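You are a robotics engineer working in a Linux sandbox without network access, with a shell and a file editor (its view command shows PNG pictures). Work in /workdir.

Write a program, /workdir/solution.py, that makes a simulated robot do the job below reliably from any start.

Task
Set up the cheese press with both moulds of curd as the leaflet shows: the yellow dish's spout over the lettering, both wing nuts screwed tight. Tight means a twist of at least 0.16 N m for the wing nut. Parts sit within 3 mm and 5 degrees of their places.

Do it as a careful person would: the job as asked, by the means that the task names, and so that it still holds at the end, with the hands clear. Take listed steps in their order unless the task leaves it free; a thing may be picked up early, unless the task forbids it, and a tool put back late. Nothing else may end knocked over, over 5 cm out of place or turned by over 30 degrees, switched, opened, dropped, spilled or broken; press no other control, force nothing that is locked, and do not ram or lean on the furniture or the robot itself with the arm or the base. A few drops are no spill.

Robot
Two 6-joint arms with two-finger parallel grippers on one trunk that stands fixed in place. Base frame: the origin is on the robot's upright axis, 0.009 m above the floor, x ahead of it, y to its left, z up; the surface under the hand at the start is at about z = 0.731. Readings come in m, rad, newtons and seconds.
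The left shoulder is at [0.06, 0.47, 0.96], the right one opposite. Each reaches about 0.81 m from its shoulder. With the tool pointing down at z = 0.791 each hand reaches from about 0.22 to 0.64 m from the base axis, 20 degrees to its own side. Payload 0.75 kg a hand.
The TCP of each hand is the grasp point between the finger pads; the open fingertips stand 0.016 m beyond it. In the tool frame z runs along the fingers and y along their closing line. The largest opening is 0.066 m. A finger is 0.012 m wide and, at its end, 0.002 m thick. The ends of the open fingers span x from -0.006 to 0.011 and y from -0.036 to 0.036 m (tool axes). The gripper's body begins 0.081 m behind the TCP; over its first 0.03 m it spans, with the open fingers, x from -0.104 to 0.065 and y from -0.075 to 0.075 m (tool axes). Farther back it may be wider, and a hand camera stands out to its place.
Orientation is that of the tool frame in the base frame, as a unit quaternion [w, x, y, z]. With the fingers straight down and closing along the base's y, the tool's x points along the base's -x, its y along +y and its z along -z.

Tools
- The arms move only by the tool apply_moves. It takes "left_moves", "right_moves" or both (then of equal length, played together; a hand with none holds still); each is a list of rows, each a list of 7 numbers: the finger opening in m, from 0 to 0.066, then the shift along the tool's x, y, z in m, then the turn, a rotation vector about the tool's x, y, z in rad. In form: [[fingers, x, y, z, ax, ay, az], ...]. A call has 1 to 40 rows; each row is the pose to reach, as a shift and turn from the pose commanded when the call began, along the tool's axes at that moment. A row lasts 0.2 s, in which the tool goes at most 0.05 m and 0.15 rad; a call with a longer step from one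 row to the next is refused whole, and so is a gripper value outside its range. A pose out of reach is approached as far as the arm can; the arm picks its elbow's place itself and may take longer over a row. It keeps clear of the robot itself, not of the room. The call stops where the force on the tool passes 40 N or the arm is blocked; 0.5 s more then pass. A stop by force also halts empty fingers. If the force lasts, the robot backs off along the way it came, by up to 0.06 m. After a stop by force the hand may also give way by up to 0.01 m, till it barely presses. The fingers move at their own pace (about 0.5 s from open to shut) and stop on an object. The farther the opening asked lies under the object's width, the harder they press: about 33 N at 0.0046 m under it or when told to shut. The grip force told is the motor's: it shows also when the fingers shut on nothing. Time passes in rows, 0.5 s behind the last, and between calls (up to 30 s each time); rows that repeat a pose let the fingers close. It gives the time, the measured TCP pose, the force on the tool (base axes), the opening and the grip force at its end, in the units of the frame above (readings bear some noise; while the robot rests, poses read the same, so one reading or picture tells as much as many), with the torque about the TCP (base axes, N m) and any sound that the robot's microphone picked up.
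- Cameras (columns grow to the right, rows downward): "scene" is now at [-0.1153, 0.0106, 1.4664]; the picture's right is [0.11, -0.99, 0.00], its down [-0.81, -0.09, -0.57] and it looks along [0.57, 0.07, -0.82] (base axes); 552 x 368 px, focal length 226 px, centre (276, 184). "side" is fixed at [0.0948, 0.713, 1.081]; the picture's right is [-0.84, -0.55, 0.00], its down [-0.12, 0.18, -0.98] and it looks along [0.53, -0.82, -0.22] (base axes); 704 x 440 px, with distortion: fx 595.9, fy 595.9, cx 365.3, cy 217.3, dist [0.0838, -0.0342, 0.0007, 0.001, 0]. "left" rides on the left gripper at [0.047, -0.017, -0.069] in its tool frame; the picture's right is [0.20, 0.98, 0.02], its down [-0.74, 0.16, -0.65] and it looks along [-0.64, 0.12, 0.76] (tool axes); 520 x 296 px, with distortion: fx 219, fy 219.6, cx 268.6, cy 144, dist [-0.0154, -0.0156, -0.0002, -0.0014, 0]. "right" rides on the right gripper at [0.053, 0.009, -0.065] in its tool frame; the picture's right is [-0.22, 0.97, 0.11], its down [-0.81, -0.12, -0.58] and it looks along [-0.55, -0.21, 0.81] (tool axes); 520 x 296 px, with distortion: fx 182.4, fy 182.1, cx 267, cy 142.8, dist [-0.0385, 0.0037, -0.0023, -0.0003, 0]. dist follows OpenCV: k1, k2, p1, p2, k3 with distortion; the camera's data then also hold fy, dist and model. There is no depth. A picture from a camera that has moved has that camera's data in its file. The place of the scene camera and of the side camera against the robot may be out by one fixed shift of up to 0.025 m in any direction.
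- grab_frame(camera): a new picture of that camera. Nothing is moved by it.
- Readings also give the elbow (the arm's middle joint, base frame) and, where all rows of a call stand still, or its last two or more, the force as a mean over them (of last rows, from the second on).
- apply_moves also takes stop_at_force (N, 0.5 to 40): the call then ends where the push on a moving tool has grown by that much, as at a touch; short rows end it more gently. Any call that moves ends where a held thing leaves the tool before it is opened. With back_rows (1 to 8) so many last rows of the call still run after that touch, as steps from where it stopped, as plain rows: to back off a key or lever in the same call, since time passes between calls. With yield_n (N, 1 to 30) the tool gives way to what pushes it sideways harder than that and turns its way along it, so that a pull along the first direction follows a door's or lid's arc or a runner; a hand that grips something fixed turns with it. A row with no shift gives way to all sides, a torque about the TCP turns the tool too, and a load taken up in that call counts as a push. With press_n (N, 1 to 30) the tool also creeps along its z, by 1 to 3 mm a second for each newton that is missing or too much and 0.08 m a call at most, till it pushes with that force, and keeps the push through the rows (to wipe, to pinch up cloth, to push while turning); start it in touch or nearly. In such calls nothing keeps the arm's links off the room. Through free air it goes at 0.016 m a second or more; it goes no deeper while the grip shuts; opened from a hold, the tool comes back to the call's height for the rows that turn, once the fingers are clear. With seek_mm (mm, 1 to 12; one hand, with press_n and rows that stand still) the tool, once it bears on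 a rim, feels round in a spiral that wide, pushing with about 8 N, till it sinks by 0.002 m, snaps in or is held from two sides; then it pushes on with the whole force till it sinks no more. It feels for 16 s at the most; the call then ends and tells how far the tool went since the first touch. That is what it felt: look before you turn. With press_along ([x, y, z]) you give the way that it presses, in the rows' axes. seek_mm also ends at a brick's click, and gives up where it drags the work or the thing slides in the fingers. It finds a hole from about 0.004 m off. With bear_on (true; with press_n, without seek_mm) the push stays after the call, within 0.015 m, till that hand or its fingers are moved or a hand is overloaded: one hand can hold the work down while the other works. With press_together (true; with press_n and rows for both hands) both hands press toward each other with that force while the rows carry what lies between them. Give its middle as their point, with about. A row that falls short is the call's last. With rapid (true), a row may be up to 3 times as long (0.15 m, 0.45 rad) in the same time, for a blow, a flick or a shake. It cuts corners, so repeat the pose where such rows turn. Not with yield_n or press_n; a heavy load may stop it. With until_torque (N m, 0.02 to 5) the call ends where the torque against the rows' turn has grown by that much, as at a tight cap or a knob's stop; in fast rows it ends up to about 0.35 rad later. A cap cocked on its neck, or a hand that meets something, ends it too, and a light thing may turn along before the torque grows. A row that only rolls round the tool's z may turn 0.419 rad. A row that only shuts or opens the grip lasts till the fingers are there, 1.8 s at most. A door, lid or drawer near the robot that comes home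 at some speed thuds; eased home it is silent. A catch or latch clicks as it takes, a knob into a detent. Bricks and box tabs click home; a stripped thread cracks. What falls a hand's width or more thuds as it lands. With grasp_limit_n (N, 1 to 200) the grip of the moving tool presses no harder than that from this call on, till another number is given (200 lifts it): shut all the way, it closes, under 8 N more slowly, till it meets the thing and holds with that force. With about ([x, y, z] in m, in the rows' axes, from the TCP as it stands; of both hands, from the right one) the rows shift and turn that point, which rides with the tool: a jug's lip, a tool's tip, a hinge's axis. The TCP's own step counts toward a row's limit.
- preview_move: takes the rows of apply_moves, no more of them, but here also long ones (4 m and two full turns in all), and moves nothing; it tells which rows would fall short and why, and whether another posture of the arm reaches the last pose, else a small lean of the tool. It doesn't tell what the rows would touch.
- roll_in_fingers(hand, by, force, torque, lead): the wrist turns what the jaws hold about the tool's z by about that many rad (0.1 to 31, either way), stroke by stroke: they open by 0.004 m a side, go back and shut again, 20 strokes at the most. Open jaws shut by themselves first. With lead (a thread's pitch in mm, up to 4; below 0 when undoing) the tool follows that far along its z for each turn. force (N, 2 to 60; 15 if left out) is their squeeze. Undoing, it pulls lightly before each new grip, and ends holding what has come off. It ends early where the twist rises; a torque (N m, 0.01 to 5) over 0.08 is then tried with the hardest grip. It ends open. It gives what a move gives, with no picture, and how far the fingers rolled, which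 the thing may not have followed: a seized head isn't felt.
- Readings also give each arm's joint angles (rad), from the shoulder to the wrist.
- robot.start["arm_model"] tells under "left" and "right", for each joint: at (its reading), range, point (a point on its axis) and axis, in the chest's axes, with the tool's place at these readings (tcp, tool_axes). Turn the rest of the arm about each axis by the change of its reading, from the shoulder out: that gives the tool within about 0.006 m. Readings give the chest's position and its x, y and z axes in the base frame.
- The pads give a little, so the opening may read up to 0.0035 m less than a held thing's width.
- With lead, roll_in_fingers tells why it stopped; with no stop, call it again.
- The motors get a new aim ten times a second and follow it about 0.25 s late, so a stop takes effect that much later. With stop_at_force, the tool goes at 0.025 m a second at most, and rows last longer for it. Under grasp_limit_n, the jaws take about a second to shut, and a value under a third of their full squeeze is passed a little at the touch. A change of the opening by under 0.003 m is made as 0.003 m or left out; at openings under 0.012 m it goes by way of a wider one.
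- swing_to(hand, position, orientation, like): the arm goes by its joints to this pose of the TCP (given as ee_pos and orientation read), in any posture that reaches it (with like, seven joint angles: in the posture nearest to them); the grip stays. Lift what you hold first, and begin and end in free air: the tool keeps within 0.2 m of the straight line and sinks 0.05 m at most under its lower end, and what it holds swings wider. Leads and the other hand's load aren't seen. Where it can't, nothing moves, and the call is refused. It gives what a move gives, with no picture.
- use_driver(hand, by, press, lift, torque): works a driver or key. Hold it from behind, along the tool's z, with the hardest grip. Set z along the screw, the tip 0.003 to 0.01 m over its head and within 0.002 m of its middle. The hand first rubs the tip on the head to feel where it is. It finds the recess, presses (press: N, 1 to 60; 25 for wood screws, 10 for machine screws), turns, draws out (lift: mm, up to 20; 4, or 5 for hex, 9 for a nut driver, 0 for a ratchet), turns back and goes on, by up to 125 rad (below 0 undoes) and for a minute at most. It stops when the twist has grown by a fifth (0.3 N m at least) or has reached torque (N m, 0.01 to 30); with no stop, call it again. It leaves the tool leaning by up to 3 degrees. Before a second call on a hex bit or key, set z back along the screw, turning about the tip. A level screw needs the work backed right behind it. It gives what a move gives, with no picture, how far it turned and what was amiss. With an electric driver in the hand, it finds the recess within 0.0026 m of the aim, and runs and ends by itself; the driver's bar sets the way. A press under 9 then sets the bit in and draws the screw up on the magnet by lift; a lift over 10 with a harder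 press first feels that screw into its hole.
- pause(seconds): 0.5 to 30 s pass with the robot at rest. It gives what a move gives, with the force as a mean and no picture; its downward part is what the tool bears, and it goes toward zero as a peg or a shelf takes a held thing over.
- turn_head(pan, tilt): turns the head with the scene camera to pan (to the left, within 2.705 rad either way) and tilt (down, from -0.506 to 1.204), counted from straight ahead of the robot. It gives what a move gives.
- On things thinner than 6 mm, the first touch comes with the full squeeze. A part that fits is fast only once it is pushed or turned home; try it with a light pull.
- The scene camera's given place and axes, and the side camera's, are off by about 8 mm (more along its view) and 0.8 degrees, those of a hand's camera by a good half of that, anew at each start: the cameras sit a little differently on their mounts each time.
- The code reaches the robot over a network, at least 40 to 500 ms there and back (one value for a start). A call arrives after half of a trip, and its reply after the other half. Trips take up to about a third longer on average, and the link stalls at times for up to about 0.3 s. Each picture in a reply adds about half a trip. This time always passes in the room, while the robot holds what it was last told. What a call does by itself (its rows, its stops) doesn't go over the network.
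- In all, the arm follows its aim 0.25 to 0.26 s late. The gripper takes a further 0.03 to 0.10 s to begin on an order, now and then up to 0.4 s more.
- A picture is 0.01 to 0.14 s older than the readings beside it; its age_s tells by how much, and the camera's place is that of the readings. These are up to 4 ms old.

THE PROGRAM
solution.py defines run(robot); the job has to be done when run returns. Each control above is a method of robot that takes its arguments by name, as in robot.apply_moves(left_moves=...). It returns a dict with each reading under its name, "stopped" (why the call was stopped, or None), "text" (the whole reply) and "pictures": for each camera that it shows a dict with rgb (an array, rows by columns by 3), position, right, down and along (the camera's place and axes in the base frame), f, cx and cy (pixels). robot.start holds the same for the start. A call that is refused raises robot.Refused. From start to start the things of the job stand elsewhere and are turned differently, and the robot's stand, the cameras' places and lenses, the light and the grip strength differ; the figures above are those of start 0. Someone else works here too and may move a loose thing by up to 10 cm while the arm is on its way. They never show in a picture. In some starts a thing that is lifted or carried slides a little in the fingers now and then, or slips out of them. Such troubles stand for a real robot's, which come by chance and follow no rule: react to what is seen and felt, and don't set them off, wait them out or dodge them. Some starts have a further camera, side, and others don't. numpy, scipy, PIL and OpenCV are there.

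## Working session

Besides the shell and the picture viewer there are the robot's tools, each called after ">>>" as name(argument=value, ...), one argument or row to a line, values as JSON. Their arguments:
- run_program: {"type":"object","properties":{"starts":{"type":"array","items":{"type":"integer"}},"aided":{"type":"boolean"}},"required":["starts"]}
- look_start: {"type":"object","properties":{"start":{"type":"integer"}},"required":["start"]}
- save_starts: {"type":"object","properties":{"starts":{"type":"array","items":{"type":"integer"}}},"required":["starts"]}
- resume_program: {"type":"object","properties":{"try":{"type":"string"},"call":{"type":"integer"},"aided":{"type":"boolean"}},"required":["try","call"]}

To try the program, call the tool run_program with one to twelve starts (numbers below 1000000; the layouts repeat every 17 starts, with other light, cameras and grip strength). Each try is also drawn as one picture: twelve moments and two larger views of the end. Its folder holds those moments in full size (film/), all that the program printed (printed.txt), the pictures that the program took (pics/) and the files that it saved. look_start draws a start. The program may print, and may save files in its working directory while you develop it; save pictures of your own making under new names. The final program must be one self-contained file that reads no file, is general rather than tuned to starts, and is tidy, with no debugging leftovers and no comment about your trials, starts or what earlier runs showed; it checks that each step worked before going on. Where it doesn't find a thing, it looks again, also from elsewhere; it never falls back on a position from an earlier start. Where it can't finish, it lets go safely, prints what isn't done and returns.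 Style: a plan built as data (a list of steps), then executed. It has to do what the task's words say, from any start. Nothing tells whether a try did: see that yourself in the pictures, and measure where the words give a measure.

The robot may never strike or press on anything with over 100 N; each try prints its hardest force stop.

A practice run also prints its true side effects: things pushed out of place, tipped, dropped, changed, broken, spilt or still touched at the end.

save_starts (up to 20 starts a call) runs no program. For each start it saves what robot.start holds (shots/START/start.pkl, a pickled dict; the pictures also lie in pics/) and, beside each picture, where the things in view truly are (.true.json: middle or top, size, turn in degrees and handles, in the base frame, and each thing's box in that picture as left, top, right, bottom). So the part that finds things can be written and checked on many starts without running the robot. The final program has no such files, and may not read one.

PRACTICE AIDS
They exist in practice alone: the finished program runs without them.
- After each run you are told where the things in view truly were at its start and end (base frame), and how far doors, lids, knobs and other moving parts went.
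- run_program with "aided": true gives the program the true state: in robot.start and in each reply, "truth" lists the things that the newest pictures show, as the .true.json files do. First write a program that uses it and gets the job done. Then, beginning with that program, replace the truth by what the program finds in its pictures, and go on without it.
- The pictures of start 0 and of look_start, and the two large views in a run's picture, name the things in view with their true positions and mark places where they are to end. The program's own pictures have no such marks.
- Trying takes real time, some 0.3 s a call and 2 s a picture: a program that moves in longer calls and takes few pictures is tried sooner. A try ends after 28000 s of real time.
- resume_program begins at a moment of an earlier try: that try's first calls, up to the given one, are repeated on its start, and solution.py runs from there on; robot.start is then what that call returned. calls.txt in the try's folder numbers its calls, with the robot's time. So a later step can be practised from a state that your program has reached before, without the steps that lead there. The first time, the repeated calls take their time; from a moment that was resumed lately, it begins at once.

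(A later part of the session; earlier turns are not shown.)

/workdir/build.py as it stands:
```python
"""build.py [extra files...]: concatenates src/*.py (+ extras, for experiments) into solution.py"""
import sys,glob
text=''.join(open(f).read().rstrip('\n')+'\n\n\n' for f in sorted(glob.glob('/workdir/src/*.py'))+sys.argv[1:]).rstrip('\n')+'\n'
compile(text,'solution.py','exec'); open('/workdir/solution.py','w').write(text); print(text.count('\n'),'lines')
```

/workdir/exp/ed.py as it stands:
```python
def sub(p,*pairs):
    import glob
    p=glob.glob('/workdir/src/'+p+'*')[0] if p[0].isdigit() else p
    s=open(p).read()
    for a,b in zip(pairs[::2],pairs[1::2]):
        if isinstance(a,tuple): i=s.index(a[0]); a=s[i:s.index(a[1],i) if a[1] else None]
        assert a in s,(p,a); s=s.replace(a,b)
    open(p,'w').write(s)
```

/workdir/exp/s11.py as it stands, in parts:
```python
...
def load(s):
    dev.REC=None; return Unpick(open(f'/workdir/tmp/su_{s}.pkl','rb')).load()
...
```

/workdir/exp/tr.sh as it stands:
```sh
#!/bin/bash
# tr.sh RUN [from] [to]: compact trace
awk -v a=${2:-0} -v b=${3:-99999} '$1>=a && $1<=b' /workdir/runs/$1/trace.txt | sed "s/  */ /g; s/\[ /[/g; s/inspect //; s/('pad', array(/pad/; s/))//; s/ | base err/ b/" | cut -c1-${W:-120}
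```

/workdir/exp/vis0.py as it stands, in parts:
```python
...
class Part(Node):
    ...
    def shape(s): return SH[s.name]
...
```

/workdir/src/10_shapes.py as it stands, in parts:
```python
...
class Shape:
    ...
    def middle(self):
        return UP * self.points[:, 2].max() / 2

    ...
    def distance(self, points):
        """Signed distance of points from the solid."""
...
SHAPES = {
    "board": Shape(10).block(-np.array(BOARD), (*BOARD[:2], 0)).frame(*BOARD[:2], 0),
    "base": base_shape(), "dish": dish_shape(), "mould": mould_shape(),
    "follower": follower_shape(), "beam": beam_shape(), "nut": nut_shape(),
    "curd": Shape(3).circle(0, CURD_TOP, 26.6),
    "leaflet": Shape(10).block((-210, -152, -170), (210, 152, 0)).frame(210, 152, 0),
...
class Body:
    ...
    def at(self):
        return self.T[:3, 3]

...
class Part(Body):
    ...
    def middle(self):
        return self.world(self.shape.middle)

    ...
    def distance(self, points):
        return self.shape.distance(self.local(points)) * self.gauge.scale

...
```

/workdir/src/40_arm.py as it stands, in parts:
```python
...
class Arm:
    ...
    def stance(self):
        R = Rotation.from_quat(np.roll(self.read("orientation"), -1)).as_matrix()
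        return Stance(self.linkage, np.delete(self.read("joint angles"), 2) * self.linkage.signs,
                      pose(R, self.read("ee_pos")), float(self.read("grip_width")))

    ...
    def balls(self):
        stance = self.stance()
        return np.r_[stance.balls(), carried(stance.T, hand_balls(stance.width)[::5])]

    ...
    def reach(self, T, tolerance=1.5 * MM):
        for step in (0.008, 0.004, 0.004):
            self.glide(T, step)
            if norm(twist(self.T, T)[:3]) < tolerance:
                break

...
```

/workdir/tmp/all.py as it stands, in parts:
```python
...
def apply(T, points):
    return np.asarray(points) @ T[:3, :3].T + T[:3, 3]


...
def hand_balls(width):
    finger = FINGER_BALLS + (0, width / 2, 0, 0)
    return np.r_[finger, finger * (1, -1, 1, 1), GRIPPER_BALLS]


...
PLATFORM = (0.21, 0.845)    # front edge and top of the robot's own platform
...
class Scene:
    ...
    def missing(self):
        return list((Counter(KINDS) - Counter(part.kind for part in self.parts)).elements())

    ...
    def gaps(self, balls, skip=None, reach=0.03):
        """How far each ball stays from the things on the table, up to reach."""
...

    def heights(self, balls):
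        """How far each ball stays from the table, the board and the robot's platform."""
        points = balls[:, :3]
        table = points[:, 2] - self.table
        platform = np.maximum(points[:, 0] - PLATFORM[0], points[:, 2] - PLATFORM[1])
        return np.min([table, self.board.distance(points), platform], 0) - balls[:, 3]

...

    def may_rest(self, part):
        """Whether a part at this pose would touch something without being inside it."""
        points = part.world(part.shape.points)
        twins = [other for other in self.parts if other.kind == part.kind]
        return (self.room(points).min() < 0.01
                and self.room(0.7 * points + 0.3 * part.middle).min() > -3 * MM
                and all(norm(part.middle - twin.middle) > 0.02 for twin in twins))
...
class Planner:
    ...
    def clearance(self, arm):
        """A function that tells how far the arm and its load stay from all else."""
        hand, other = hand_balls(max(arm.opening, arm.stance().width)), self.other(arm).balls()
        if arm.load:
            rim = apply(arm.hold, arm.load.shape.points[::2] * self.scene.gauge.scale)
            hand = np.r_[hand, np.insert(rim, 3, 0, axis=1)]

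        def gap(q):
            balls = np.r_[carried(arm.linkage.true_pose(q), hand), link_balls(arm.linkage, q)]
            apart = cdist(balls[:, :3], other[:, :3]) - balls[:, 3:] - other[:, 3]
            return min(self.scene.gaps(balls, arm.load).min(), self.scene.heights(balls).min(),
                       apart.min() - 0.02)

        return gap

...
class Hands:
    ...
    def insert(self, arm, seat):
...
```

```bash
cd /workdir/exp && python - <<'E'
from ed import sub
sub('30', ('    def heights(self, balls):', '    def may_rest'), '''    def over_floor(self, points):
        """How far each point stays from the table and the board."""
        return np.minimum(points[:, 2] - self.table, self.board.distance(points))

    def heights(self, balls):
        """How far each ball stays from the table, the board and the robot's platform."""
        platform = np.maximum(balls[:, 0] - PLATFORM[0], balls[:, 2] - PLATFORM[1])
        return np.minimum(self.over_floor(balls[:, :3]), platform) - balls[:, 3]

    def room(self, points, reach=0.03):
        """How far each point stays from all that a part may rest on, up to reach."""
        return np.minimum(self.gaps(np.insert(points, 3, 0, axis=1), reach=reach),
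                          self.over_floor(points))

''')
sub('45', '''        """A function that tells how far the arm and its load stay from all else."""
        hand, other = hand_balls(max(arm.opening, arm.stance().width)), self.other(arm).balls()
        if arm.load:
            rim = apply(arm.hold, arm.load.shape.points[::2] * self.scene.gauge.scale)
            hand = np.r_[hand, np.insert(rim, 3, 0, axis=1)]
''', '''        """A function that tells how far the arm and its load stay from all else.

        A missing part may stand anywhere, so all that lies under its height counts as narrow.
        """
        scene, other = self.scene, self.other(arm).balls()
        hand = hand_balls(max(arm.opening, arm.stance().width))
        if arm.load:
            rim = apply(arm.hold, arm.load.shape.points[::2] * scene.gauge.scale)
            hand = np.r_[hand, np.insert(rim, 3, 0, axis=1)]
        unknown = max((scene.board.at[2] + 2 * SHAPES[kind].middle[2] for kind in scene.missing()),
                      default=0)
''', '''            return min(self.scene.gaps(balls, arm.load).min(), self.scene.heights(balls).min(),
                       apart.min() - 0.02)
''', '''            return min(scene.gaps(balls, arm.load).min(), scene.heights(balls).min(),
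                       apart.min() - 0.02, max(0.012, (balls[:, 2] - balls[:, 3]).min() - unknown))
''')
E
cd .. && sed -n 55,70p src/10_shapes.py && python build.py exp/harness.py exp/full.py exp/nonut.py && cat exp/nonut.py && ls runs/043_start83/state* && W=150 exp/tr.sh 043_start83 110 220 | head -60
```

```text
    def brick(self, x, y, low, high):
        for corner in ((-x, -y), (x, -y), (x, y), (-x, y)):
            self.lines((*corner, low), (*corner, high))
        return self.block((-x, -y, low), (x, y, high)).frame(x, y, low).frame(x, y, high)

    @cached_property
    def radius(self):
        return norm(self.points).max()

    @cached_property
    def middle(self):
        return UP * self.points[:, 2].max() / 2

    @cached_property
    def foot(self):
2626 lines
SKIP='tighten'
_bp=build_plan
def build_plan(): return [p for p in _bp() if 'nut' not in p.words]
runs/043_start83/state123.pkl
runs/043_start83/state127.pkl
runs/043_start83/state196.pkl
runs/043_start83/state321.pkl
runs/043_start83/state424.pkl
runs/043_start83/state459.pkl
runs/043_start83/state493.pkl
runs/043_start83/state518.pkl
runs/043_start83/state561.pkl
runs/043_start83/state609.pkl
runs/043_start83/state62.pkl
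runs/043_start83/state641.pkl
runs/043_start83/state793.pkl
runs/043_start83/state93.pkl
runs/043_start83/state941.pkl
runs/043_start83/state942.pkl
113 mould 0.67 [-42.5 -1.1 54.4] -80.0 err [-5.9 0.7 0.3] tilt 0.8/2 b [-4.8 -0.9 -1.1]
116 mould 0.66 [-41.9 0.7 50. ] -79.9 err [-5.5 0.5 -0.2] tilt 0.4/2 b [-4.8 -1.1 -1.3]
119 mould 0.65 [-42.8 1.4 41.5] -80.0 err [-5.2 0.8 -0.2] tilt 0.3/2 b [-4.5 -0.8 -1.7]
123 mould 0.74 [-43. 1.2 41.4] -80.0 err [-5.4 0.2 0. ] tilt 0.8/0 b [-4.5 -1.1 -1.4]
123 #### stand the right mould in the dish clock 235.7 cpu 70 real 512
124 == transfer mould right pad [0. 0. 52.8] lean 22 cant 0 cost 1.6 
127 locate mould 0.08 err [-27.4 -106.7 -1.2] tilt 0.0/0 w 66.0 
127 LOST mould [452.8 -381.2 744.7]
127 SETBACK Setback('the mould is no longer where it was') ['fit:2085', 'pick:1957']
127 #### stand the right mould in the dish clock 249.9 cpu 71 real 524
137 SEARCH mould 5 [(3, 0, 0.69)] [([0.473, -0.292, 0.781], -83.0, 0)]
143 SEARCH mould 8 [(55, 0, -0.01)] [([0.519, -0.269, 0.781], -16.0, 0)]
188 SEARCH mould 4 [(38, 1, 0.38)] [([0.551, -0.28, 0.781], -22.0, 1)]
194 SEARCH mould 4 [(471, 180, 0.56)] [([0.548, -0.28, 0.781], -22.0, 0)]
194 FOUND mould [240.5 -622.5 884. ] 180 press [630.7 -242.6 139.9]
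194 == transfer mould right pad [0. 0. 52.8] lean 45 cant -0 cost 10.1 [515. -360. 773.6]
196 locate mould 0.21 err [-305.8 -352.5 104.1] tilt 179.5/0 w 66.0 
196 LOST mould [240.2 -622.4 918.9]
196 SETBACK Setback('the mould is no longer where it was') ['fit:2085', 'pick:1957']
196 #### stand the right mould in the dish clock 524.9 cpu 129 real 783
198 LOST nut [607.1 -294.5 744.7]
206 SEARCH mould 5 [(506, 102, 0.36)] [([0.548, -0.28, 0.781], -22.0, 0)]
212 SEARCH mould 8 [(513, 109, 0.22)] [([0.548, -0.28, 0.781], -22.0, 0)]
218 SEARCH mould 8 [(470, 127, 0.24)] [([0.548, -0.28, 0.781], -22.0, 0)]
```

```bash
cd /workdir && grep -n "unknown" src/45_planning.py && python build.py exp/harness.py exp/full.py exp/nonut.py && echo "043_start83 127" > tmp/resume.txt
```

```text
223:        unknown = max((scene.board.at[2] + 2 * SHAPES[kind].middle[2] for kind in scene.missing()),
230:                       apart.min() - 0.02, max(0.012, (balls[:, 2] - balls[:, 3]).min() - unknown))
2626 lines
```

>>> resume_program(
  try="043_start83",
  call=127,
  aided=true,
)

```text
start 83: the program ran to its end; ended at 702 s after 179 calls; force stops 0; side effects: none; picture: runs/044_start83/film.png
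truly, at the start (base frame, m): whey dish middle [0.422, 0.298, 0.758], turned 163.0 degrees; filled curd mould middle [0.595, 0.223, 0.781], turned -180.0 degrees; wooden follower middle [0.471, -0.219, 0.771], turned -20.0 degrees; filled curd mould middle [0.457, -0.38, 0.781], turned -83.0 degrees; wooden follower middle [0.708, 0.323, 0.767], turned -12.0 degrees; press beam middle [0.652, -0.169, 0.756], turned -86.0 degrees; wing nut middle [0.547, -0.224, 0.758], turned -119.0 degrees; wing nut middle [0.611, -0.293, 0.758], turned 75.0 degrees; cheese press base middle [0.498, 0.002, 0.833], turned -91.0 degrees; press parts board middle [0.538, 0.001, 0.744], turned -91.0 degrees
truly, at the end (base frame, m): whey dish middle [0.484, 0.002, 0.793], turned -91.0 degrees; filled curd mould middle [0.5, 0.044, 0.821], turned 174.0 degrees; wooden follower middle [0.499, -0.041, 0.86], turned 36.0 degrees; filled curd mould middle [0.499, -0.041, 0.821], turned -174.0 degrees; wooden follower middle [0.5, 0.044, 0.86], turned -5.0 degrees; press beam middle [0.498, 0.003, 0.895], turned -92.0 degrees; wing nut middle [0.547, -0.224, 0.758], turned -119.0 degrees; wing nut middle [0.611, -0.293, 0.758], turned 75.0 degrees
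Could not lower the beam over the studs: the beam sits too awkwardly in the fingers.
undone []
```

```bash
cd /workdir && W=150 exp/tr.sh 044_start83 127 400 | grep -v "^[0-9]* \(mould\|follower\) " | head -70
```

```text
127 #### stand the right mould in the dish clock 249.9 cpu 1 real 0
138 SEARCH mould 5 [(4, 0, 0.63)] [([0.473, -0.292, 0.781], -83.0, 0)]
146 SEARCH mould 8 [(4, 0, 0.6)] [([0.473, -0.292, 0.781], -83.0, 0)]
146 FOUND mould [469.2 -293.3 779.6] 0 press [295.9 -19.1 34.7]
146 == transfer mould right pad [0. 0. 52.8] lean 37 cant 0 cost 1.9 
149 locate mould 0.71 err [-4.1 -1. 0.3] tilt 0.1/0 w 66.0 
152 locate mould 0.75 err [-4.1 -1.1 -0. ] tilt 0.2/0 w 66.0 
156 locate mould 0.73 err [-5.1 -0.4 -3.2] tilt 2.9/0 w 56.8 pad[-0.4, 0.6, 57.4]
159 locate mould 0.73 err [-5.6 -0.4 0.8] tilt 2.8/2 w 56.8 pad[0.2, 0.6, 54. ]
174 #### put a follower on the left curd clock 400.8 cpu 24 real 147
175 == transfer follower left pad [0. 0. 32.9] lean 29 cant -2 cost 3.5 
180 locate follower 0.71 err [-6.5 0.1 -0.1] tilt 23.9/24 w 38.1 
184 locate follower 0.79 err [-6. -0. 0.1] tilt 24.1/24 w 38.1 
188 locate follower 0.8 err [-5.6 0.2 -1.2] tilt 24.1/25 w 24.5 pad[0.1, 0.2, 33.8]
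190 locate follower 0.73 err [-5.7 -0.6 -0.1] tilt 0.4/1 w 24.5 pad[-0. , 0.1, 33.8]
208 #### put a follower on the right curd clock 469.7 cpu 28 real 208
209 == transfer follower right pad [0. 0. 32.9] lean 15 cant -0 cost 0.7 
212 locate follower 0.83 err [-3.8 -0.9 -0.6] tilt 0.0/0 w 38.1 
216 locate follower 0.85 err [-3.8 -1. -0.2] tilt 0.1/0 w 38.1 
220 locate follower 0.81 err [-3.4 -1.4 -0.5] tilt 0.7/1 w 24.5 pad[-0.1, -0.4, 33.6]
222 locate follower 0.8 err [-3. 0.2 0.2] tilt 1.3/1 w 24.5 pad[0.2, -0.3, 33.3]
242 #### lower the beam over the studs clock 539.1 cpu 31 real 273
243 == transfer beam right pad [0. 0. 11.3] lean 22 cant 16 cost 7.2 
248 locate beam 0.81 err [-3.6 -0. 0.4] tilt 0.3/0 w 45.6 
252 locate beam 0.8 err [-4.9 0.9 -0.5] tilt 0.3/0 w 45.6 
257 locate beam 0.81 err [-4.7 0.1 -1.6] tilt 9.9/12 w 31.3 pad[2. , -0.1, 16. ]
257 SETBACK Setback('the beam sits too awkwardly in the fingers') ['fit:2096', 'insert:2055', 'carry:2015']
262 locate beam 0.83 err [-2.6 -2.1 -0.9] tilt 1.8/2 w 31.3 pad[1.8, -0.1, 16.8]
265 #### lower the beam over the studs clock 603.0 cpu 43 real 329
267 == transfer beam right pad [0. 0. 9.] lean 31 cant 0 cost 1.2 
270 locate beam 0.81 err [-3.3 -2.5 -0.6] tilt 0.2/0 w 45.2 
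274 locate beam 0.8 err [-3.4 -2.1 -0.7] tilt 0.3/0 w 45.2 
279 locate beam 0.86 err [-2.2 -2.6 -1.5] tilt 1.2/0 w 30.9 pad[0.7, -0.6, 9.4]
282 locate beam 0.87 err [-6.1 -1.5 0.5] tilt 0.4/2 w 30.9 pad[1.1, -0.1, 8.4]
288 beam 0.9 [-1.3 3.1 189.7] 0.2 err [-5.2 -0.6 -0.2] tilt 1.6/2 b [-5.2 -0.9 -2.4]
293 beam 0.89 [-0.1 1.1 182.4] -0.1 err [-5.7 -0.9 -0.2] tilt 0.2/0 b [-4.9 -1.1 -2.2]
296 beam 0.86 [0.1 -0.5 164. ] -0.1 err [-5.4 -0.7 -0.2] tilt 0.3/0 b [-5.2 -0.8 -1.8]
299 beam 0.86 [-0.9 -0.9 141.3] -0.2 err [-5.2 -0.9 -0.3] tilt 0.3/0 b [-4.6 -0.9 -2.3]
303 beam 0.77 [-1.1 -0.6 140.7] -0.2 err [-5.3 -0.8 -0.2] tilt 0.2/0 b [-4.9 -1.1 -1.6]
303 #### take the hands away clock 683.5 cpu 57 real 419
306 #### end cpu 57 real 430
```

```bash
cd /workdir && cp -r src tmp/src_bak8 && cat src/00_geometry.py src/10_shapes.py
```

```text
"""Set up the cheese press: dish, two moulds, two followers, beam, two wing nuts.

The robot photographs the table, fits edge models of the parts to the pictures and
calibrates both arms against them. Then it builds the plan as a list of steps and
executes it, looking before each grasp and checking the outcome of each step.
Poses are 4 x 4 matrices in the base frame; lengths are in metres unless marked MM.
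"""
from collections import Counter
from contextlib import suppress
from copy import copy
from dataclasses import dataclass, replace
from functools import cached_property
from itertools import islice, product

import cv2
import numpy as np
from numpy.linalg import inv
from scipy.ndimage import uniform_filter1d
from scipy.spatial.distance import cdist
from scipy.spatial.transform import Rotation

MM = 1e-3
DEG = np.pi / 180
UP = np.array([0.0, 0.0, 1.0])


class Setback(Exception):
    """Something did not work out; the step may be tried again."""


class Stopped(Setback):
    """The robot ended a move early."""


# ------------------------------------------------------------------ geometry

def rot(vector):
    return cv2.Rodrigues(np.array(vector, float))[0]


def rotvec(R):
    return Rotation.from_matrix(R).as_rotvec()


def rx(angle):
    return rot([angle, 0, 0])


def ry(angle):
    return rot([0, angle, 0])


def rz(angle):
    return rot([0, 0, angle])


def norm(vectors):
    return np.linalg.norm(vectors, axis=-1)


def unit(vector):
    return np.asarray(vector, float) / max(norm(vector), 1e-12)


def wrap(angle, period=2 * np.pi):
    return (angle + period / 2) % period - period / 2


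def pose(R=None, at=(0, 0, 0)):
    T = np.eye(4)
    if R is not None:
        T[:3, :3] = R
    T[:3, 3] = at
    return T


def apply(T, points):
    return np.asarray(points) @ T[:3, :3].T + T[:3, 3]


def shifted(T, shift):
    return pose(T[:3, :3], T[:3, 3] + shift)


def turned(T, R, pivot):
    return pose(R, pivot - R @ pivot) @ T


def twist(start, end):
    """Shift and rotation vector, in base axes, that take one pose to another."""
    return np.r_[end[:3, 3] - start[:3, 3], rotvec(end[:3, :3] @ start[:3, :3].T)]


def twisted(T, change):
    return pose(rot(change[3:]) @ T[:3, :3], T[:3, 3] + change[:3])


def line(start, end, shift, turn):
    """Even steps from one pose to another, none longer than this shift and turn."""
    change = twist(start, end)
    count = int(max(norm(change[:3]) / shift, norm(change[3:]) / turn)) + 1
    return [twisted(start, change * (index + 1) / count) for index in range(count)]


def heading(T):
    return np.arctan2(T[1, 0], T[0, 0])


def tilt(T):
    return np.arccos(np.clip(T[2, 2], -1, 1))


def righted(T):
    """The rotation of a pose after the least turn that stands its z upright."""
    return rot(unit(np.cross(T[:3, 2], UP)) * tilt(T)) @ T[:3, :3]


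# ---------------------------------------------------------------- kinematics

SIDES = {"left": 1.0, "right": -1.0}
UPPER_ARM = np.array([0.06, 0.0, 0.3])
FOREARM, HAND = 0.3, 0.1998
JOINT_LOW = np.array([-2.0, -1.0, 0.33, -2.4, 0.18, -3.0])
JOINT_HIGH = np.array([2.0, 1.25, 2.8, 2.4, 2.17, 3.0])
FINGERS_DOWN = ry(np.pi)
OPEN = 0.066


def leeway(q):
    """How far joint readings stay from the limits of their use; negative if beyond."""
    return np.nan_to_num(np.minimum(q - JOINT_LOW, JOINT_HIGH - q).min(-1), nan=-1)


class Linkage:
    """One arm's kinematics, as its motors read it and as it truly stands.

    The errors are six joint offsets, the shift (3) and tilt (2) of the shoulder,
    and the shift (3) and turn (3) of the fingers against the wrist.
    """

    SPREAD = np.r_[0.02, 0.008, 0.012, 0.05, 0.03, 0.05, [0.002] * 3, [0.004] * 2,
                   [0.001] * 3, [0.006] * 3]
    size = len(SPREAD)

    def __init__(self, side):
        self.shoulder = np.array([0.06, 0.47 * SIDES[side], 0.96])
        self.signs = np.array([-SIDES[side], 1, 1, -SIDES[side], 1, -SIDES[side]])
        self.errors = np.zeros(self.size)

    def nudge(self, change):
        self.errors = self.errors + change

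    def chain(self, q):
        """Joint axes, a point on each of them, and the tool's pose."""
        waist = rz(q[0])
        elbow = self.shoulder + waist @ ry(q[1]) @ UPPER_ARM
        forearm = waist @ ry(q[1] + q[2]) @ rz(q[3])
        wrist = elbow + FOREARM * forearm[:, 2]
        tool = forearm @ ry(q[4]) @ rz(q[5])
        axes = np.array([UP, waist[:, 1], waist[:, 1], forearm[:, 2], forearm[:, 1], tool[:, 2]])
        points = np.array([self.shoulder, self.shoulder, elbow, wrist, wrist, wrist])
        return axes, points, pose(tool, wrist + HAND * tool[:, 2])

    def read_pose(self, q):
        return self.chain(q)[2]

    def seat(self):
        leaning = turned(np.eye(4), rot([*self.errors[9:11], 0]), self.shoulder)
        return shifted(leaning, self.errors[6:9])

    def flange(self):
        return pose(rot(self.errors[14:]), self.errors[11:14])

    def true_pose(self, q, reading=None):
        """The tool's pose; the pose reading, if given, refines the coarser joint readings."""
        T = self.seat() @ self.read_pose(q + self.errors[:6])
        if reading is not None:
            T = T @ inv(self.read_pose(q)) @ reading
        return T @ self.flange()

    def sensitivity(self, q, point):
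        """How a frame that rides on the tool at this point moves with each error."""
        axes, points, tool = self.chain(q + self.errors[:6])

        def turns(axes, pivots):
            return np.c_[np.cross(axes, point - pivots), axes]

        def slides(axes):
            return np.c_[axes, 0 * axes]

        return np.vstack([turns(axes, points), slides(np.eye(3)),
                          turns(np.eye(3)[:2], self.shoulder), slides(tool[:3, :3].T),
                          turns(tool[:3, :3].T, tool[:3, 3])]).T

    def to_wrist(self, T):
        return T[..., :3, 3] - HAND * T[..., :3, 2] - self.shoulder

    def reserve(self, T):
        """How much farther the arm could stretch than each pose needs."""
        return norm(UPPER_ARM) + FOREARM - norm(self.to_wrist(T))

    def solve(self, T):
        """Joint readings that truly put the tool at each pose; NaN where none reach it."""
        T = inv(self.seat()) @ T @ inv(self.flange())
        x, y, z = self.to_wrist(T).T
        reach, upper = np.sqrt(x * x + y * y + z * z), norm(UPPER_ARM)
        cosine = (reach ** 2 - upper ** 2 - FOREARM ** 2) / (2 * upper * FOREARM)
        elbow = np.arccos(np.where(np.abs(cosine) < 1, cosine, np.nan))
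        pitch = np.arccos(z / reach) - np.arcsin(FOREARM * np.sin(elbow) / reach)
        waist, bend = np.arctan2(y, x), np.arctan2(UPPER_ARM[0], UPPER_ARM[2])
        ahead, left, up = (T[..., row, :3].T for row in range(3))
        ahead, left = (np.cos(waist) * ahead + np.sin(waist) * left,
                       np.cos(waist) * left - np.sin(waist) * ahead)
        ahead, up = (np.cos(pitch + elbow) * ahead - np.sin(pitch + elbow) * up,
                     np.cos(pitch + elbow) * up + np.sin(pitch + elbow) * ahead)
        q = [waist, pitch - bend, elbow + bend, np.arctan2(left[2], ahead[2]),
             np.arccos(np.clip(up[2], -1, 1)), np.arctan2(up[1], -up[0])]
        return np.array(q).T - self.errors[:6]

    def bearing(self, point):
        return np.arctan2(point[1] - self.shoulder[1], point[0] - self.shoulder[0])

    def reaching(self, point, lean=0.0, roll=0.0, aside=0.0):
        """Tool pose at a point, leaning outward and aside, and rolled about itself."""
        return pose(rz(self.bearing(point)) @ ry(-lean) @ rx(aside) @ rz(roll) @ FINGERS_DOWN,
                    point)


# -------------------------------------------------------------------- shapes

class Shape:
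    """A part at full size: solids that hide and collide, and edges that show in pictures.

    The builder methods take millimetres.
    """

    def __init__(self, spacing):
        self.spacing = spacing
        self.points, self.tangents = np.zeros((0, 3)), np.zeros((0, 3))
        self.flanks = np.zeros((0, 6))
        self.solids = []

    def add_edge(self, points, tangents):
        self.points = np.vstack([self.points, points * MM])
        self.tangents = np.vstack([self.tangents, tangents * MM])

    def steps(self, length, least=1):
        count = max(least, round(length / self.spacing))
        return (np.arange(count) + 0.5) / count

    def lines(self, *corners):
        corners = np.array(corners, float)
        for start, end in zip(corners, corners[1:]):
            t = self.steps(norm(end - start))[:, None]
            self.add_edge(start + t * (end - start), np.ones_like(t) * (end - start) / len(t))
        return self

    def frame(self, x, y, z):
        return self.lines((-x, -y, z), (x, -y, z), (x, y, z), (-x, y, z), (-x, -y, z))

    def circle(self, x, z, radius):
        a = 2 * np.pi * self.steps(2 * np.pi * radius, 12)
        self.add_edge(np.c_[x + radius * np.cos(a), radius * np.sin(a), z + 0 * a],
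                      np.c_[-np.sin(a), np.cos(a), 0 * a] * 2 * np.pi * radius / len(a))
        return self

    def flank(self, x, low, high, radius, top_radius=None):
        """The two outlines of an upright cylinder, which depend on where it is seen from."""
        t = self.steps(high - low, 3)
        radii = radius + t * ((top_radius or radius) - radius)
        rows = np.c_[x + 0 * t, 0 * t, low + t * (high - low), radii, (high - low) / len(t) + 0 * t]
        for side in (-1, 1):
            self.flanks = np.vstack([self.flanks, np.c_[rows * MM, side + 0 * t]])
        return self

    def block(self, low, high, hollow=False, round_=False):
        low, high = np.array(low) * MM, np.array(high) * MM
        self.solids.append(((low + high) / 2, (high - low) / 2, hollow, round_))
        return self

    def rod(self, x, low, high, radius, hollow=False):
        return self.block((x - radius, -radius, low), (x + radius, radius, high), hollow, True)

    def brick(self, x, y, low, high):
        for corner in ((-x, -y), (x, -y), (x, y), (-x, y)):
            self.lines((*corner, low), (*corner, high))
        return self.block((-x, -y, low), (x, y, high)).frame(x, y, low).frame(x, y, high)

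    @cached_property
    def radius(self):
        return norm(self.points).max()

    @cached_property
    def middle(self):
        return UP * self.points[:, 2].max() / 2

    @cached_property
    def foot(self):
        return self.points[self.points[:, 2] < 3 * MM] * (1, 1, 0)

    def edges(self, eye):
        centre, radius, step, side = self.flanks[:, :3], *self.flanks[:, 3:].T
        toward = eye[:2] - centre[:, :2]
        outside = norm(toward) > radius
        a = (np.arctan2(toward[:, 1], toward[:, 0])
             + side * np.arccos(radius / np.maximum(norm(toward), radius)))
        points = centre + radius[:, None] * np.c_[np.cos(a), np.sin(a), 0 * a]
        return (np.vstack([self.points, points]),
                np.vstack([self.tangents, np.outer(step * outside, UP)]))

    @cached_property
    def aspect_table(self):
        table = np.zeros((24, 13, 3, 96), np.float32)
        for azimuth, polar in np.ndindex(24, 13):
            way = rz(azimuth * 15 * DEG) @ ry(polar * 15 * DEG) @ UP
            points, tangents = self.edges(eye := self.middle + 0.3 * way)
            lengths = np.cumsum(norm(np.cross(tangents, way)) * (self.thickness(eye, points) < 0.8 * MM))
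            chosen = np.searchsorted(lengths, lengths[-1] * (np.arange(48) + 0.5) / 48)
            table[azimuth, polar] = np.r_[points[chosen] - self.middle, tangents[chosen]].T
        return table

    def aspects(self, eyes):
        """For eyes at these offsets from the middle: columns of edge points in sight, then tangents."""
        angles = np.arctan2(eyes[:, 1], eyes[:, 0]), np.arctan2(norm(eyes[:, :2]), eyes[:, 2])
        return self.aspect_table[tuple(np.rint(np.array(angles) / (15 * DEG)).astype(int))]

    def thickness(self, eye, points):
        """Length of solid on each line of sight."""
        rays = points - eye + 1e-12
        flat = (rays[:, :2] ** 2).sum(1)
        total = np.zeros(len(points))
        for centre, half, hollow, round_ in self.solids:
            origin = eye - centre
            ends = (-half - origin) / rays, (half - origin) / rays
            enter, leave = np.minimum(*ends).max(1), np.maximum(*ends).min(1)
            if round_:
                middle = -rays[:, :2] @ origin[:2] / flat
                chord = middle ** 2 - (origin[:2] @ origin[:2] - half[0] ** 2) / flat
                chord = np.sqrt(np.maximum(chord, 0))
                enter, leave = np.maximum(enter, middle - chord), np.minimum(leave, middle + chord)
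            inside = np.maximum(np.minimum(leave, 1) - np.maximum(enter, 0), 0)
            total += -inside if hollow else inside
        return total * norm(rays)

    def distance(self, points):
        """Signed distance of points from the solid."""
        total = np.full(len(points), np.inf)
        for centre, half, hollow, round_ in self.solids:
            gaps = np.abs(points - centre) - half
            if round_:
                gaps = np.c_[norm(points[:, :2] - centre[:2]) - half[0], gaps[:, 2]]
            if hollow:
                gaps[:, -1] = centre[2] - half[2] - points[:, 2]
            distance = norm(np.maximum(gaps, 0)) + np.minimum(gaps.max(1), 0)
            total = np.maximum(total, -distance) if hollow else np.minimum(total, distance)
        return total


BOARD = (450, 149.6, 12)
DECK, RAIL_TOP, STUD_X, STUD_TOP = 35, 38.5, 108.1, 174
DISH_FLOOR, RING_TOP, RING_X = 6, 9, 42.5
CURD_TOP, MOULD_TOP, FOLLOWER_TOP, BEAM_TOP, HUB_TOP = 49.6, 69.9, 50, 19.5, 10.8


def base_shape():
    shape = Shape(5).brick(129.6, 64.4, 3.1, 33.8)
    for x in (-STUD_X, STUD_X):
        shape.rod(x, 33.8, STUD_TOP, 3.8).flank(x, 42, STUD_TOP - 3, 3.8)
        shape.circle(x, STUD_TOP, 3.1).circle(x, 39.3, 7.2)
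    return shape


def dish_shape():
    shape = Shape(5).brick(84.7, 42.4, 0, 22.8).frame(81.3, 38.9, 22.8)
    shape.block((-81.3, -38.9, DISH_FLOOR), (81.3, 38.9, 22.8), hollow=True)
    for side in (-1, 1):
        for radius, hollow in ((33.2, False), (30.2, True)):
            shape.rod(side * RING_X, DISH_FLOOR, RING_TOP, radius, hollow)
            shape.circle(side * RING_X, DISH_FLOOR, radius)
        shape.lines((side * 11, -72, 16.4), (side * 11, -43, 16.4))
    return shape.block((-11, -72, 4), (11, -42.4, 16.4)).lines((-11, -72, 6.8), (11, -72, 6.8))


def mould_shape():
    shape = Shape(5).rod(0, 0, 69, 28.9).rod(0, CURD_TOP, 69, 27.4, hollow=True)
    shape.circle(0, 0, 28.6).flank(0, 0, 67, 28.95).circle(0, CURD_TOP, 26.6)
    return shape.circle(0, MOULD_TOP, 29.9).circle(0, 69.2, 27.4)


def follower_shape():
    shape = Shape(4).rod(0, 0, 12.8, 25.7).rod(0, 12.8, FOLLOWER_TOP, 12.6)
    shape.circle(0, 1.9, 25.7).circle(0, 12.8, 25.7).flank(0, 2, 12.8, 25.7).circle(0, 18.1, 12.8)
    return shape.circle(0, FOLLOWER_TOP, 12.1).flank(0, 18, FOLLOWER_TOP, 12.7)


def beam_shape():
    shape = Shape(4).brick(128, 15.8, 0, BEAM_TOP)
    for x in (-STUD_X, STUD_X):
        shape.rod(x, 0, BEAM_TOP, 4.85, hollow=True).circle(x, BEAM_TOP, 4.85)
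    return shape


def nut_shape():
    shape = Shape(2.5).rod(0, 0, 4, 9.4).rod(0, 4, HUB_TOP, 8.8).rod(0, 0, HUB_TOP, 3.8, True)
    shape.circle(0, 0, 9.8).circle(0, HUB_TOP, 8.8).circle(0, HUB_TOP, 3.8)
    wing = ((10.6, 1), (24.7, 11.4), (25.8, 18), (23.7, 23.4), (16, 23.4), (8, 11.6))
    for side in (-1, 1):
        for x, z in ((12, 9), (16.5, 13), (21, 18)):
            shape.block((side * x - 4, -1.6, z - 5), (side * x + 4, 1.6, z + 5))
        for y in (-1.6, 1.6):
            shape.lines(*[(side * x, y, z) for x, z in wing])
    return shape.flank(0, 0, HUB_TOP, 9.8, 8.8)


SHAPES = {
    "board": Shape(10).block(-np.array(BOARD), (*BOARD[:2], 0)).frame(*BOARD[:2], 0),
    "base": base_shape(), "dish": dish_shape(), "mould": mould_shape(),
    "follower": follower_shape(), "beam": beam_shape(), "nut": nut_shape(),
    "curd": Shape(3).circle(0, CURD_TOP, 26.6),
    "leaflet": Shape(10).block((-210, -152, -170), (210, 152, 0)).frame(210, 152, 0),
    "finger": Shape(3).lines((8.2, 2.4, 16), (15.5, 18, -20))
                      .lines((8.2, 0, 16), (-1.4, 0, 16), (-21.4, 5.4, -40)),
}

# Cross-sections of one finger in tool axes: z, least x, greatest x, inner y, outer y.
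FINGER = MM * np.array([
    (16, -1.5, 8.2, 0, 2.4), (-20, -14.3, 16, 3.5, 18), (-30, -18, 18.5, 4.5, 22.5),
    (-42, -22, 25, 5.6, 27), (-50, -25, 28, 6.4, 28), (-58, -26, 27, 7, 28),
    (-66, -20, 19, 8, 30), (-82, -20, 19, 8, 36)])


class Gauge:
    """The size of this press against the shapes, common to all of its parts."""

    size = 1

    def __init__(self, scale):
        self.scale = scale

    def nudge(self, change):
        self.scale += change[0]


class Body:
    """Something whose pose is estimated."""

    size = 6

    def __init__(self, T):
        self.T = T

    @property
    def at(self):
        return self.T[:3, 3]

    def nudge(self, change):
        self.T = twisted(self.T, change)


class Part(Body):
    def __init__(self, kind, T, gauge):
        super().__init__(T)
        self.kind, self.shape, self.gauge = kind, SHAPES[kind], gauge

    @property
    def middle(self):
        return self.world(self.shape.middle)

    @property
    def toppled(self):
        return tilt(self.T) > 45 * DEG

    def posed(self, T):
        return Part(self.kind, T, self.gauge)

    def flipped(self, axis):
        return turned(self.T, rot(np.pi * axis), self.middle)

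    def local(self, points):
        return apply(inv(self.T), points) / self.gauge.scale

    def world(self, points):
        return apply(self.T, np.asarray(points) * self.gauge.scale)

    def distance(self, points):
        return self.shape.distance(self.local(points)) * self.gauge.scale

    def spot(self, x, y, z):
        """The point at these millimetres of the shape."""
        return self.world(np.array([x, y, z]) * MM)
```

```bash
cd /workdir && cat src/20_vision.py; python build.py; python -m pyflakes solution.py 2>&1 | head; awk 'length>100' solution.py | wc -l; awk '{print length}' solution.py | sort -n | tail -3
```

```text
# -------------------------------------------------------------------- vision

SHADE = 0.88    # share of a pure change of brightness that is put down to shadow
COARSE = (10, 7, 5, 3.5, 2.5, 1.5, 1)
MEDIUM = (4, 2.8, 2, 1.4, 1, 0.7)
FINE = (2, 1.4, 1, 0.7, 0.6)
CUBE = np.array(list(product((-1, 1), repeat=3)))
DRUM = np.array([rz(angle * DEG) @ (1, 0, z) for angle in range(0, 360, 30) for z in (-1, 1)])


def camera_pose(picture):
    axes = np.array([picture["right"], picture["down"], picture["along"]]).T
    return pose(Rotation.from_matrix(axes).as_matrix(), picture["position"])


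def edge_field(image):
    """Per pixel the doubled direction of the colour edge; its length nears 1 on a clear edge."""
    image = cv2.GaussianBlur(image, (0, 0), 0.7)
    mean = cv2.blur(image, (5, 5)) + 6
    level = norm(mean)
    dx, dy = (cv2.Scharr(image, -1, *order) / 32 for order in ((1, 0), (0, 1)))
    lx, ly = (dx * mean).sum(2) / level, (dy * mean).sum(2) / level
    xx, yy = (dx * dx).sum(2) - SHADE * lx * lx, (dy * dy).sum(2) - SHADE * ly * ly
    xy = (dx * dy).sum(2) - SHADE * lx * ly
    return np.dstack([xx - yy, 2 * xy]) / (xx + yy + (1.0 + 0.007 * level) ** 2)[..., None]


def doubled(tangents):
    """What edge_field gives for edges with these unit tangents."""
    x, y = tangents[..., 0], tangents[..., 1]
    return np.stack([y * y - x * x, -2 * x * y], -1)


class View(Body):
    """An undistorted picture with its camera's pose."""

    def __init__(self, picture):
        super().__init__(camera_pose(picture))
        self.f = picture["f"]
        self.centre = np.array([picture["cx"], picture["cy"]]) - 0.5
        self.image = np.asarray(picture["rgb"], np.float32)
        self.clear = np.zeros(self.image.shape[:2], np.uint8)
        self.clear[2:-2, 2:-2] = 1
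        if picture.get("dist") is not None:
            ideal = np.array([[self.f, 0, self.centre[0]], [0, self.f, self.centre[1]], [0, 0, 1]])
            real = ideal.copy()
            real[1, 1] = picture.get("fy", self.f)
            maps = cv2.initUndistortRectifyMap(real, np.array(picture["dist"], float), None, ideal,
                                               self.clear.shape[::-1], cv2.CV_32FC1)
            self.image = cv2.remap(self.image, *maps, cv2.INTER_CUBIC,
                                   borderMode=cv2.BORDER_REPLICATE).clip(0, 255)
            self.clear &= cv2.remap(self.clear, *maps, cv2.INTER_NEAREST)
            self.clear[np.gradient(maps[0], axis=1) < 0.45] = 0

    @cached_property
    def field(self):
        return edge_field(self.image)

    def project(self, points):
        local = apply(inv(self.T), points)
        return self.centre + self.f * local[..., :2] / np.maximum(local[..., 2:], 1e-4), local

    def sees(self, pixels):
        limit = np.array(self.clear.shape[::-1]) - 1
        index = np.clip(pixels + 0.5, 0, limit).astype(int)
        return self.clear[index[..., 1], index[..., 0]] > 0

    def sample(self, pixels, layer=None):
        return cv2.remap(self.image if layer is None else layer,
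                         pixels.clip(-1e4, 1e4).astype(np.float32), None, cv2.INTER_LINEAR,
                         borderMode=cv2.BORDER_REPLICATE)

    def hide_hull(self, points):
        pixels, local = self.project(points)
        if local[:, 2].min() > 0.003:
            hull = cv2.convexHull(pixels.round().astype(np.int32))
            cv2.fillConvexPoly(self.clear, hull, 0)
            cv2.polylines(self.clear, [hull], True, 0, 5)

    def hide_balls(self, balls):
        for pixel, local, radius in zip(*self.project(balls[:, :3]), balls[:, 3]):
            if local[2] > 0.05 and np.abs(pixel).max() < 900:
                size = self.f * radius / local[2] + 2
                cv2.circle(self.clear, tuple(pixel.round().astype(int).tolist()), int(size), 0, -1)

    def moved(self, T):
        view = copy(self)
        view.T, view.clear = T, self.clear.copy()
        return view

    def without(self, parts):
        """A copy in which these parts are hidden; of the board, only its edges."""
        view = self.moved(self.T)
        for part in parts:
            if part.kind == "board":
                rim = part.world(part.shape.points - 4 * MM * UP)
                view.hide_balls(np.insert(rim, 3, 6 * MM, axis=1))
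                continue
            for centre, half, _, round_ in part.shape.solids:
                view.hide_hull(part.world(centre + half * (DRUM if round_ else CUBE)))
        return view

    def unexplained(self, parts, printed):
        """A copy in whose edge field the outlines of parts, and all of a printed one, are blanked."""
        view = copy(self)
        view.field = self.field * self.without([printed]).clear[..., None]
        for part in parts:
            half = 0.6 * part.shape.spacing * MM * self.f / norm(part.at - self.at)
            _, pixels, tangents, _ = self.outline(part, parts)
            dashes = np.stack([pixels - half * tangents, pixels + half * tangents], 1)
            cv2.polylines(view.field, list(dashes.round().astype(np.int32)), False, 0, 2)
        return view

    def outline(self, part, blockers=()):
        """The part's edge samples in sight: shape points, pixels, tangents and weights."""
        points, tangents = part.shape.edges(part.local(self.at))
        world = part.world(points)
        pixels, local = self.project(world)
        seen = np.flatnonzero(self.sees(pixels) & (local[:, 2] > 0.02))
        for other in dict.fromkeys([part, *blockers]):
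            if len(seen) and other.kind != "board":
                solid = other.shape.thickness(other.local(self.at), other.local(world[seen]))
                seen = seen[solid < 0.8 * MM]
        ahead = self.project(part.world(points[seen] + 0.01 * tangents[seen]))[0] - pixels[seen]
        length = norm(ahead) + 1e-12
        return points[seen], pixels[seen], ahead / length[:, None], np.minimum(25 * length, 1.5)

    def slopes(self, local, normals):
        """How points, given in the camera's axes, move along normals as they shift in the room."""
        slope = np.c_[normals, -(normals * local[:, :2]).sum(1) / local[:, 2]]
        return slope * self.f / local[:, 2:] @ self.T[:3, :3].T

    def information(self, part, blockers, pivot):
        """How tightly the edges in sight fix the part's shift and its turn about a pivot."""
        points, _, tangents, weights = self.outline(part, blockers)
        world = part.world(points)
        slope = self.slopes(self.project(world)[1], tangents[:, ::-1] * [-1, 1])
        slope = np.c_[slope, np.cross(world - pivot, slope)]
        return slope.T * weights @ slope

    def edges_near(self, pixels, tangents, reach):
        """Normals, and offsets and strengths of the clearest edges along each of them."""
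        normals = tangents[:, ::-1] * [-1, 1]
        steps = np.arange(-reach - 2.0, reach + 2.5)
        across = pixels[:, None] + steps[:, None] * normals[:, None]
        profile = sum(self.sample(across + k * tangents[:, None]) for k in (-1.3, 0, 1.3)) / 3
        slope = (profile[:, 2:] - profile[:, :-2]) / 2
        mean = uniform_filter1d(profile, 5, axis=1)[:, 1:-1] + 6
        level = norm(mean)
        change = (slope ** 2).sum(2) - SHADE * ((slope * mean).sum(2) / level) ** 2
        change = np.sqrt(np.maximum(change, 0))
        before, here, after = change[:, :-2], change[:, 1:-1], change[:, 2:]
        peak = (here >= before) & (here > after)
        bow = np.minimum(before - 2 * here + after, -1e-6)
        offsets = steps[2:-2] + np.where(peak, 0.5 * (before - after) / bow, 0)
        strength = peak * here / (1.2 + 0.008 * level[:, 1:-1])
        strength = np.minimum(strength ** 3 / (1 + strength ** 2), 6)
        best = np.argsort(-strength, axis=1)[:, :4]
        return normals, np.take_along_axis(offsets, best, 1), np.take_along_axis(strength, best, 1)


def likeness(views, parts, blockers=()):
    """How well the pictures show parts at their poses: about 0 if absent, over 0.4 if there."""
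    total = weight = 0.0
    for view, part in product(views, parts):
        _, pixels, tangents, weights = view.outline(part, blockers)
        if len(pixels):
            found = view.sample(pixels[None], view.field)[0]
            total += weights @ (found * doubled(tangents)).sum(1)
            weight += weights.sum()
    return total / (weight + 2)


def slid(views, part, blockers):
    """The pose along a long part's own length at which it looks most alike."""
    shifts = np.linspace(-0.8, 0.8, 161) * part.shape.radius
    return max((shifted(part.T, shift * part.T[:3, 0]) for shift in sorted(shifts, key=abs)),
               key=lambda T: likeness(views, [part.posed(T)], blockers))


def extent(views, part, blockers):
    """How much of a part's outline is in sight."""
    return sum(view.outline(part, blockers)[3].sum() for view in views)


def spread(shift, turn):
    return np.r_[np.ones(3) * shift, np.ones(3) * turn]


def anchor(body, slack, T=None, axes=None):
    """A tie that keeps a body near a pose, its present one unless given."""
    T = body.T if T is None else T
    scale = np.kron(np.eye(2), np.eye(3) if axes is None else axes.T) / slack[:, None]
    return lambda: (scale @ twist(body.T, T), {body: scale})


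def bond(part, support, slack):
    """A tie that keeps a part near the pose that it now has on its support."""
    relative, scale = inv(support.T) @ part.T, np.diag(1 / slack)

    def tie():
        goal, riding = support.T @ relative, np.eye(6)
        riding[:3, 3:] = np.cross(goal[:3, 3] - support.at, np.eye(3))
        return scale @ twist(part.T, goal), {part: scale, support: -scale @ riding}

    return tie


def edge_tie(view, part, blockers, blur):
    """A tie that draws the part's outline to the edges found near it in the picture."""
    points, pixels, tangents, weights = view.outline(part, blockers)
    if len(points) < 3:
        return None
    normals, offsets, strengths = view.edges_near(pixels, tangents, np.ceil(2.5 * blur))

    def tie():
        world = part.world(points)
        now, local = view.project(world)
        misses = offsets - ((now - pixels) * normals).sum(1)[:, None]
        pulls = strengths * np.exp(-0.5 * (misses / blur) ** 2)
        pull = pulls.sum(1) + 1e-9
        trust = np.sqrt(weights * pull / (pull + 0.5)) / (1.5 * blur)
        slope = trust[:, None] * view.slopes(local, normals)
        return trust * (pulls * misses).sum(1) / pull, {
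            part: np.c_[slope, np.cross(world - part.at, slope)],
            view: -np.c_[slope, np.cross(world - view.at, slope)],
            part.gauge: (slope * (world - part.at)).sum(1)[:, None] / part.gauge.scale}

    return tie


def adjust(views, parts, ties, blurs, blockers=()):
    """Fit the parts to the pictures, moving only what the ties name.

    A tie gives a weighted miss and its slopes by each unknown. Returns the
    covariance of each unknown.
    """
    spans, size = {}, 0
    for unknown in dict.fromkeys(unknown for tie in ties for unknown in tie()[1]):
        spans[unknown] = np.arange(size, size + unknown.size)
        size += unknown.size
    for blur in blurs:
        seen = [edge_tie(view, part, blockers, blur) for view in views for part in parts]
        for _ in range(3):
            normal, pull = np.zeros((size, size)), np.zeros(size)
            for tie in filter(None, [*ties, *seen]):
                miss, slopes = tie()
                free = [unknown for unknown in slopes if unknown in spans]
                if free:
                    index = np.concatenate([spans[unknown] for unknown in free])
                    slope = np.hstack([slopes[unknown] for unknown in free])
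                    normal[np.ix_(index, index)] += slope.T @ slope
                    pull[index] += slope.T @ miss
            change = np.linalg.solve(normal, pull)
            for unknown, index in spans.items():
                unknown.nudge(change[index])
    covariance = inv(normal)
    return {unknown: covariance[np.ix_(index, index)] for unknown, index in spans.items()}


class Sweep:
    """Looks for shapes in an area by laying the pictures flat on planes over the floor."""

    LAYER = 6 * MM

    def __init__(self, views, area, floor, cell):
        self.views, self.cell, self.fields = views, cell, {}
        grid = np.dstack(np.meshgrid(*(np.arange(low, high, cell) for low, high in area)))
        self.ground = np.dstack([grid, floor(grid)])

    def field(self, layer):
        """The edges on which the pictures agree at one height."""
        if layer not in self.fields:
            plane = self.ground + UP * layer * self.LAYER
            total, cover = np.zeros_like(plane[..., :2]), 0.3
            for view in self.views:
                pixels, local = view.project(plane)
                sharpness = view.f * self.cell * (view.at[2] - plane[..., 2]) / (local ** 2).sum(2)
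                weight = (view.sees(pixels) * (local[..., 2] > 0.02) * sharpness.clip(0, 1))
                if weight.any():
                    total += weight[..., None] * edge_field(view.sample(pixels))
                    cover = cover + weight[..., None]
            self.fields[layer] = cv2.GaussianBlur((total / cover).astype(np.float32), (0, 0), 0.9)
        return self.fields[layer]

    def scores(self, part):
        """How well the part, as seen from above, matches at each place."""
        eye = part.local(UP)
        points, tangents = part.shape.edges(eye)
        tangents = (tangents @ part.T[:3, :3].T)[:, :2]
        lengths = norm(tangents) * (part.shape.thickness(eye, points) < MM)
        marks = doubled(tangents / (norm(tangents)[:, None] + 1e-9)) * lengths[:, None]
        x, y, layers = (part.world(points) / [self.cell, self.cell, self.LAYER]).round().T.astype(int)
        border, total = max(np.abs(x).max(), np.abs(y).max()), 0
        for layer in np.unique(layers[lengths > MM / 2]):
            template = np.zeros((2 * border + 1, 2 * border + 1, 2), np.float32)
            np.add.at(template, (y + border, x + border), marks * (layers == layer)[:, None])
            padded = cv2.copyMakeBorder(self.field(layer), *[border] * 4, cv2.BORDER_CONSTANT)
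            total = total + cv2.matchTemplate(padded, template, cv2.TM_CCORR)
        return total / lengths.sum()

    def best(self, parts, count):
        """Of parts posed over the origin, copies at the likeliest places, best first."""
        scores = np.array([self.scores(part) for part in parts])
        best, which = scores.max(0), scores.argmax(0)
        ridge = 0
        for angle in np.arange(0, np.pi, 4 * DEG):
            step = (rz(angle)[:2, 0] * 0.03 / self.cell).round().astype(int)
            ridge = np.maximum(ridge, np.minimum(np.roll(best, step, (0, 1)),
                                                 np.roll(best, -step, (0, 1))))
        best -= 0.8 * ridge
        for _ in range(count):
            row, column = np.unravel_index(best.argmax(), best.shape)
            cv2.circle(best, (int(column), int(row)), round(0.02 / self.cell), -1.0, -1)
            part = parts[which[row, column]]
            yield part.posed(shifted(part.T, self.ground[row, column]))


2498 lines
python3.13: No module named pyflakes
19
105
107
108
```

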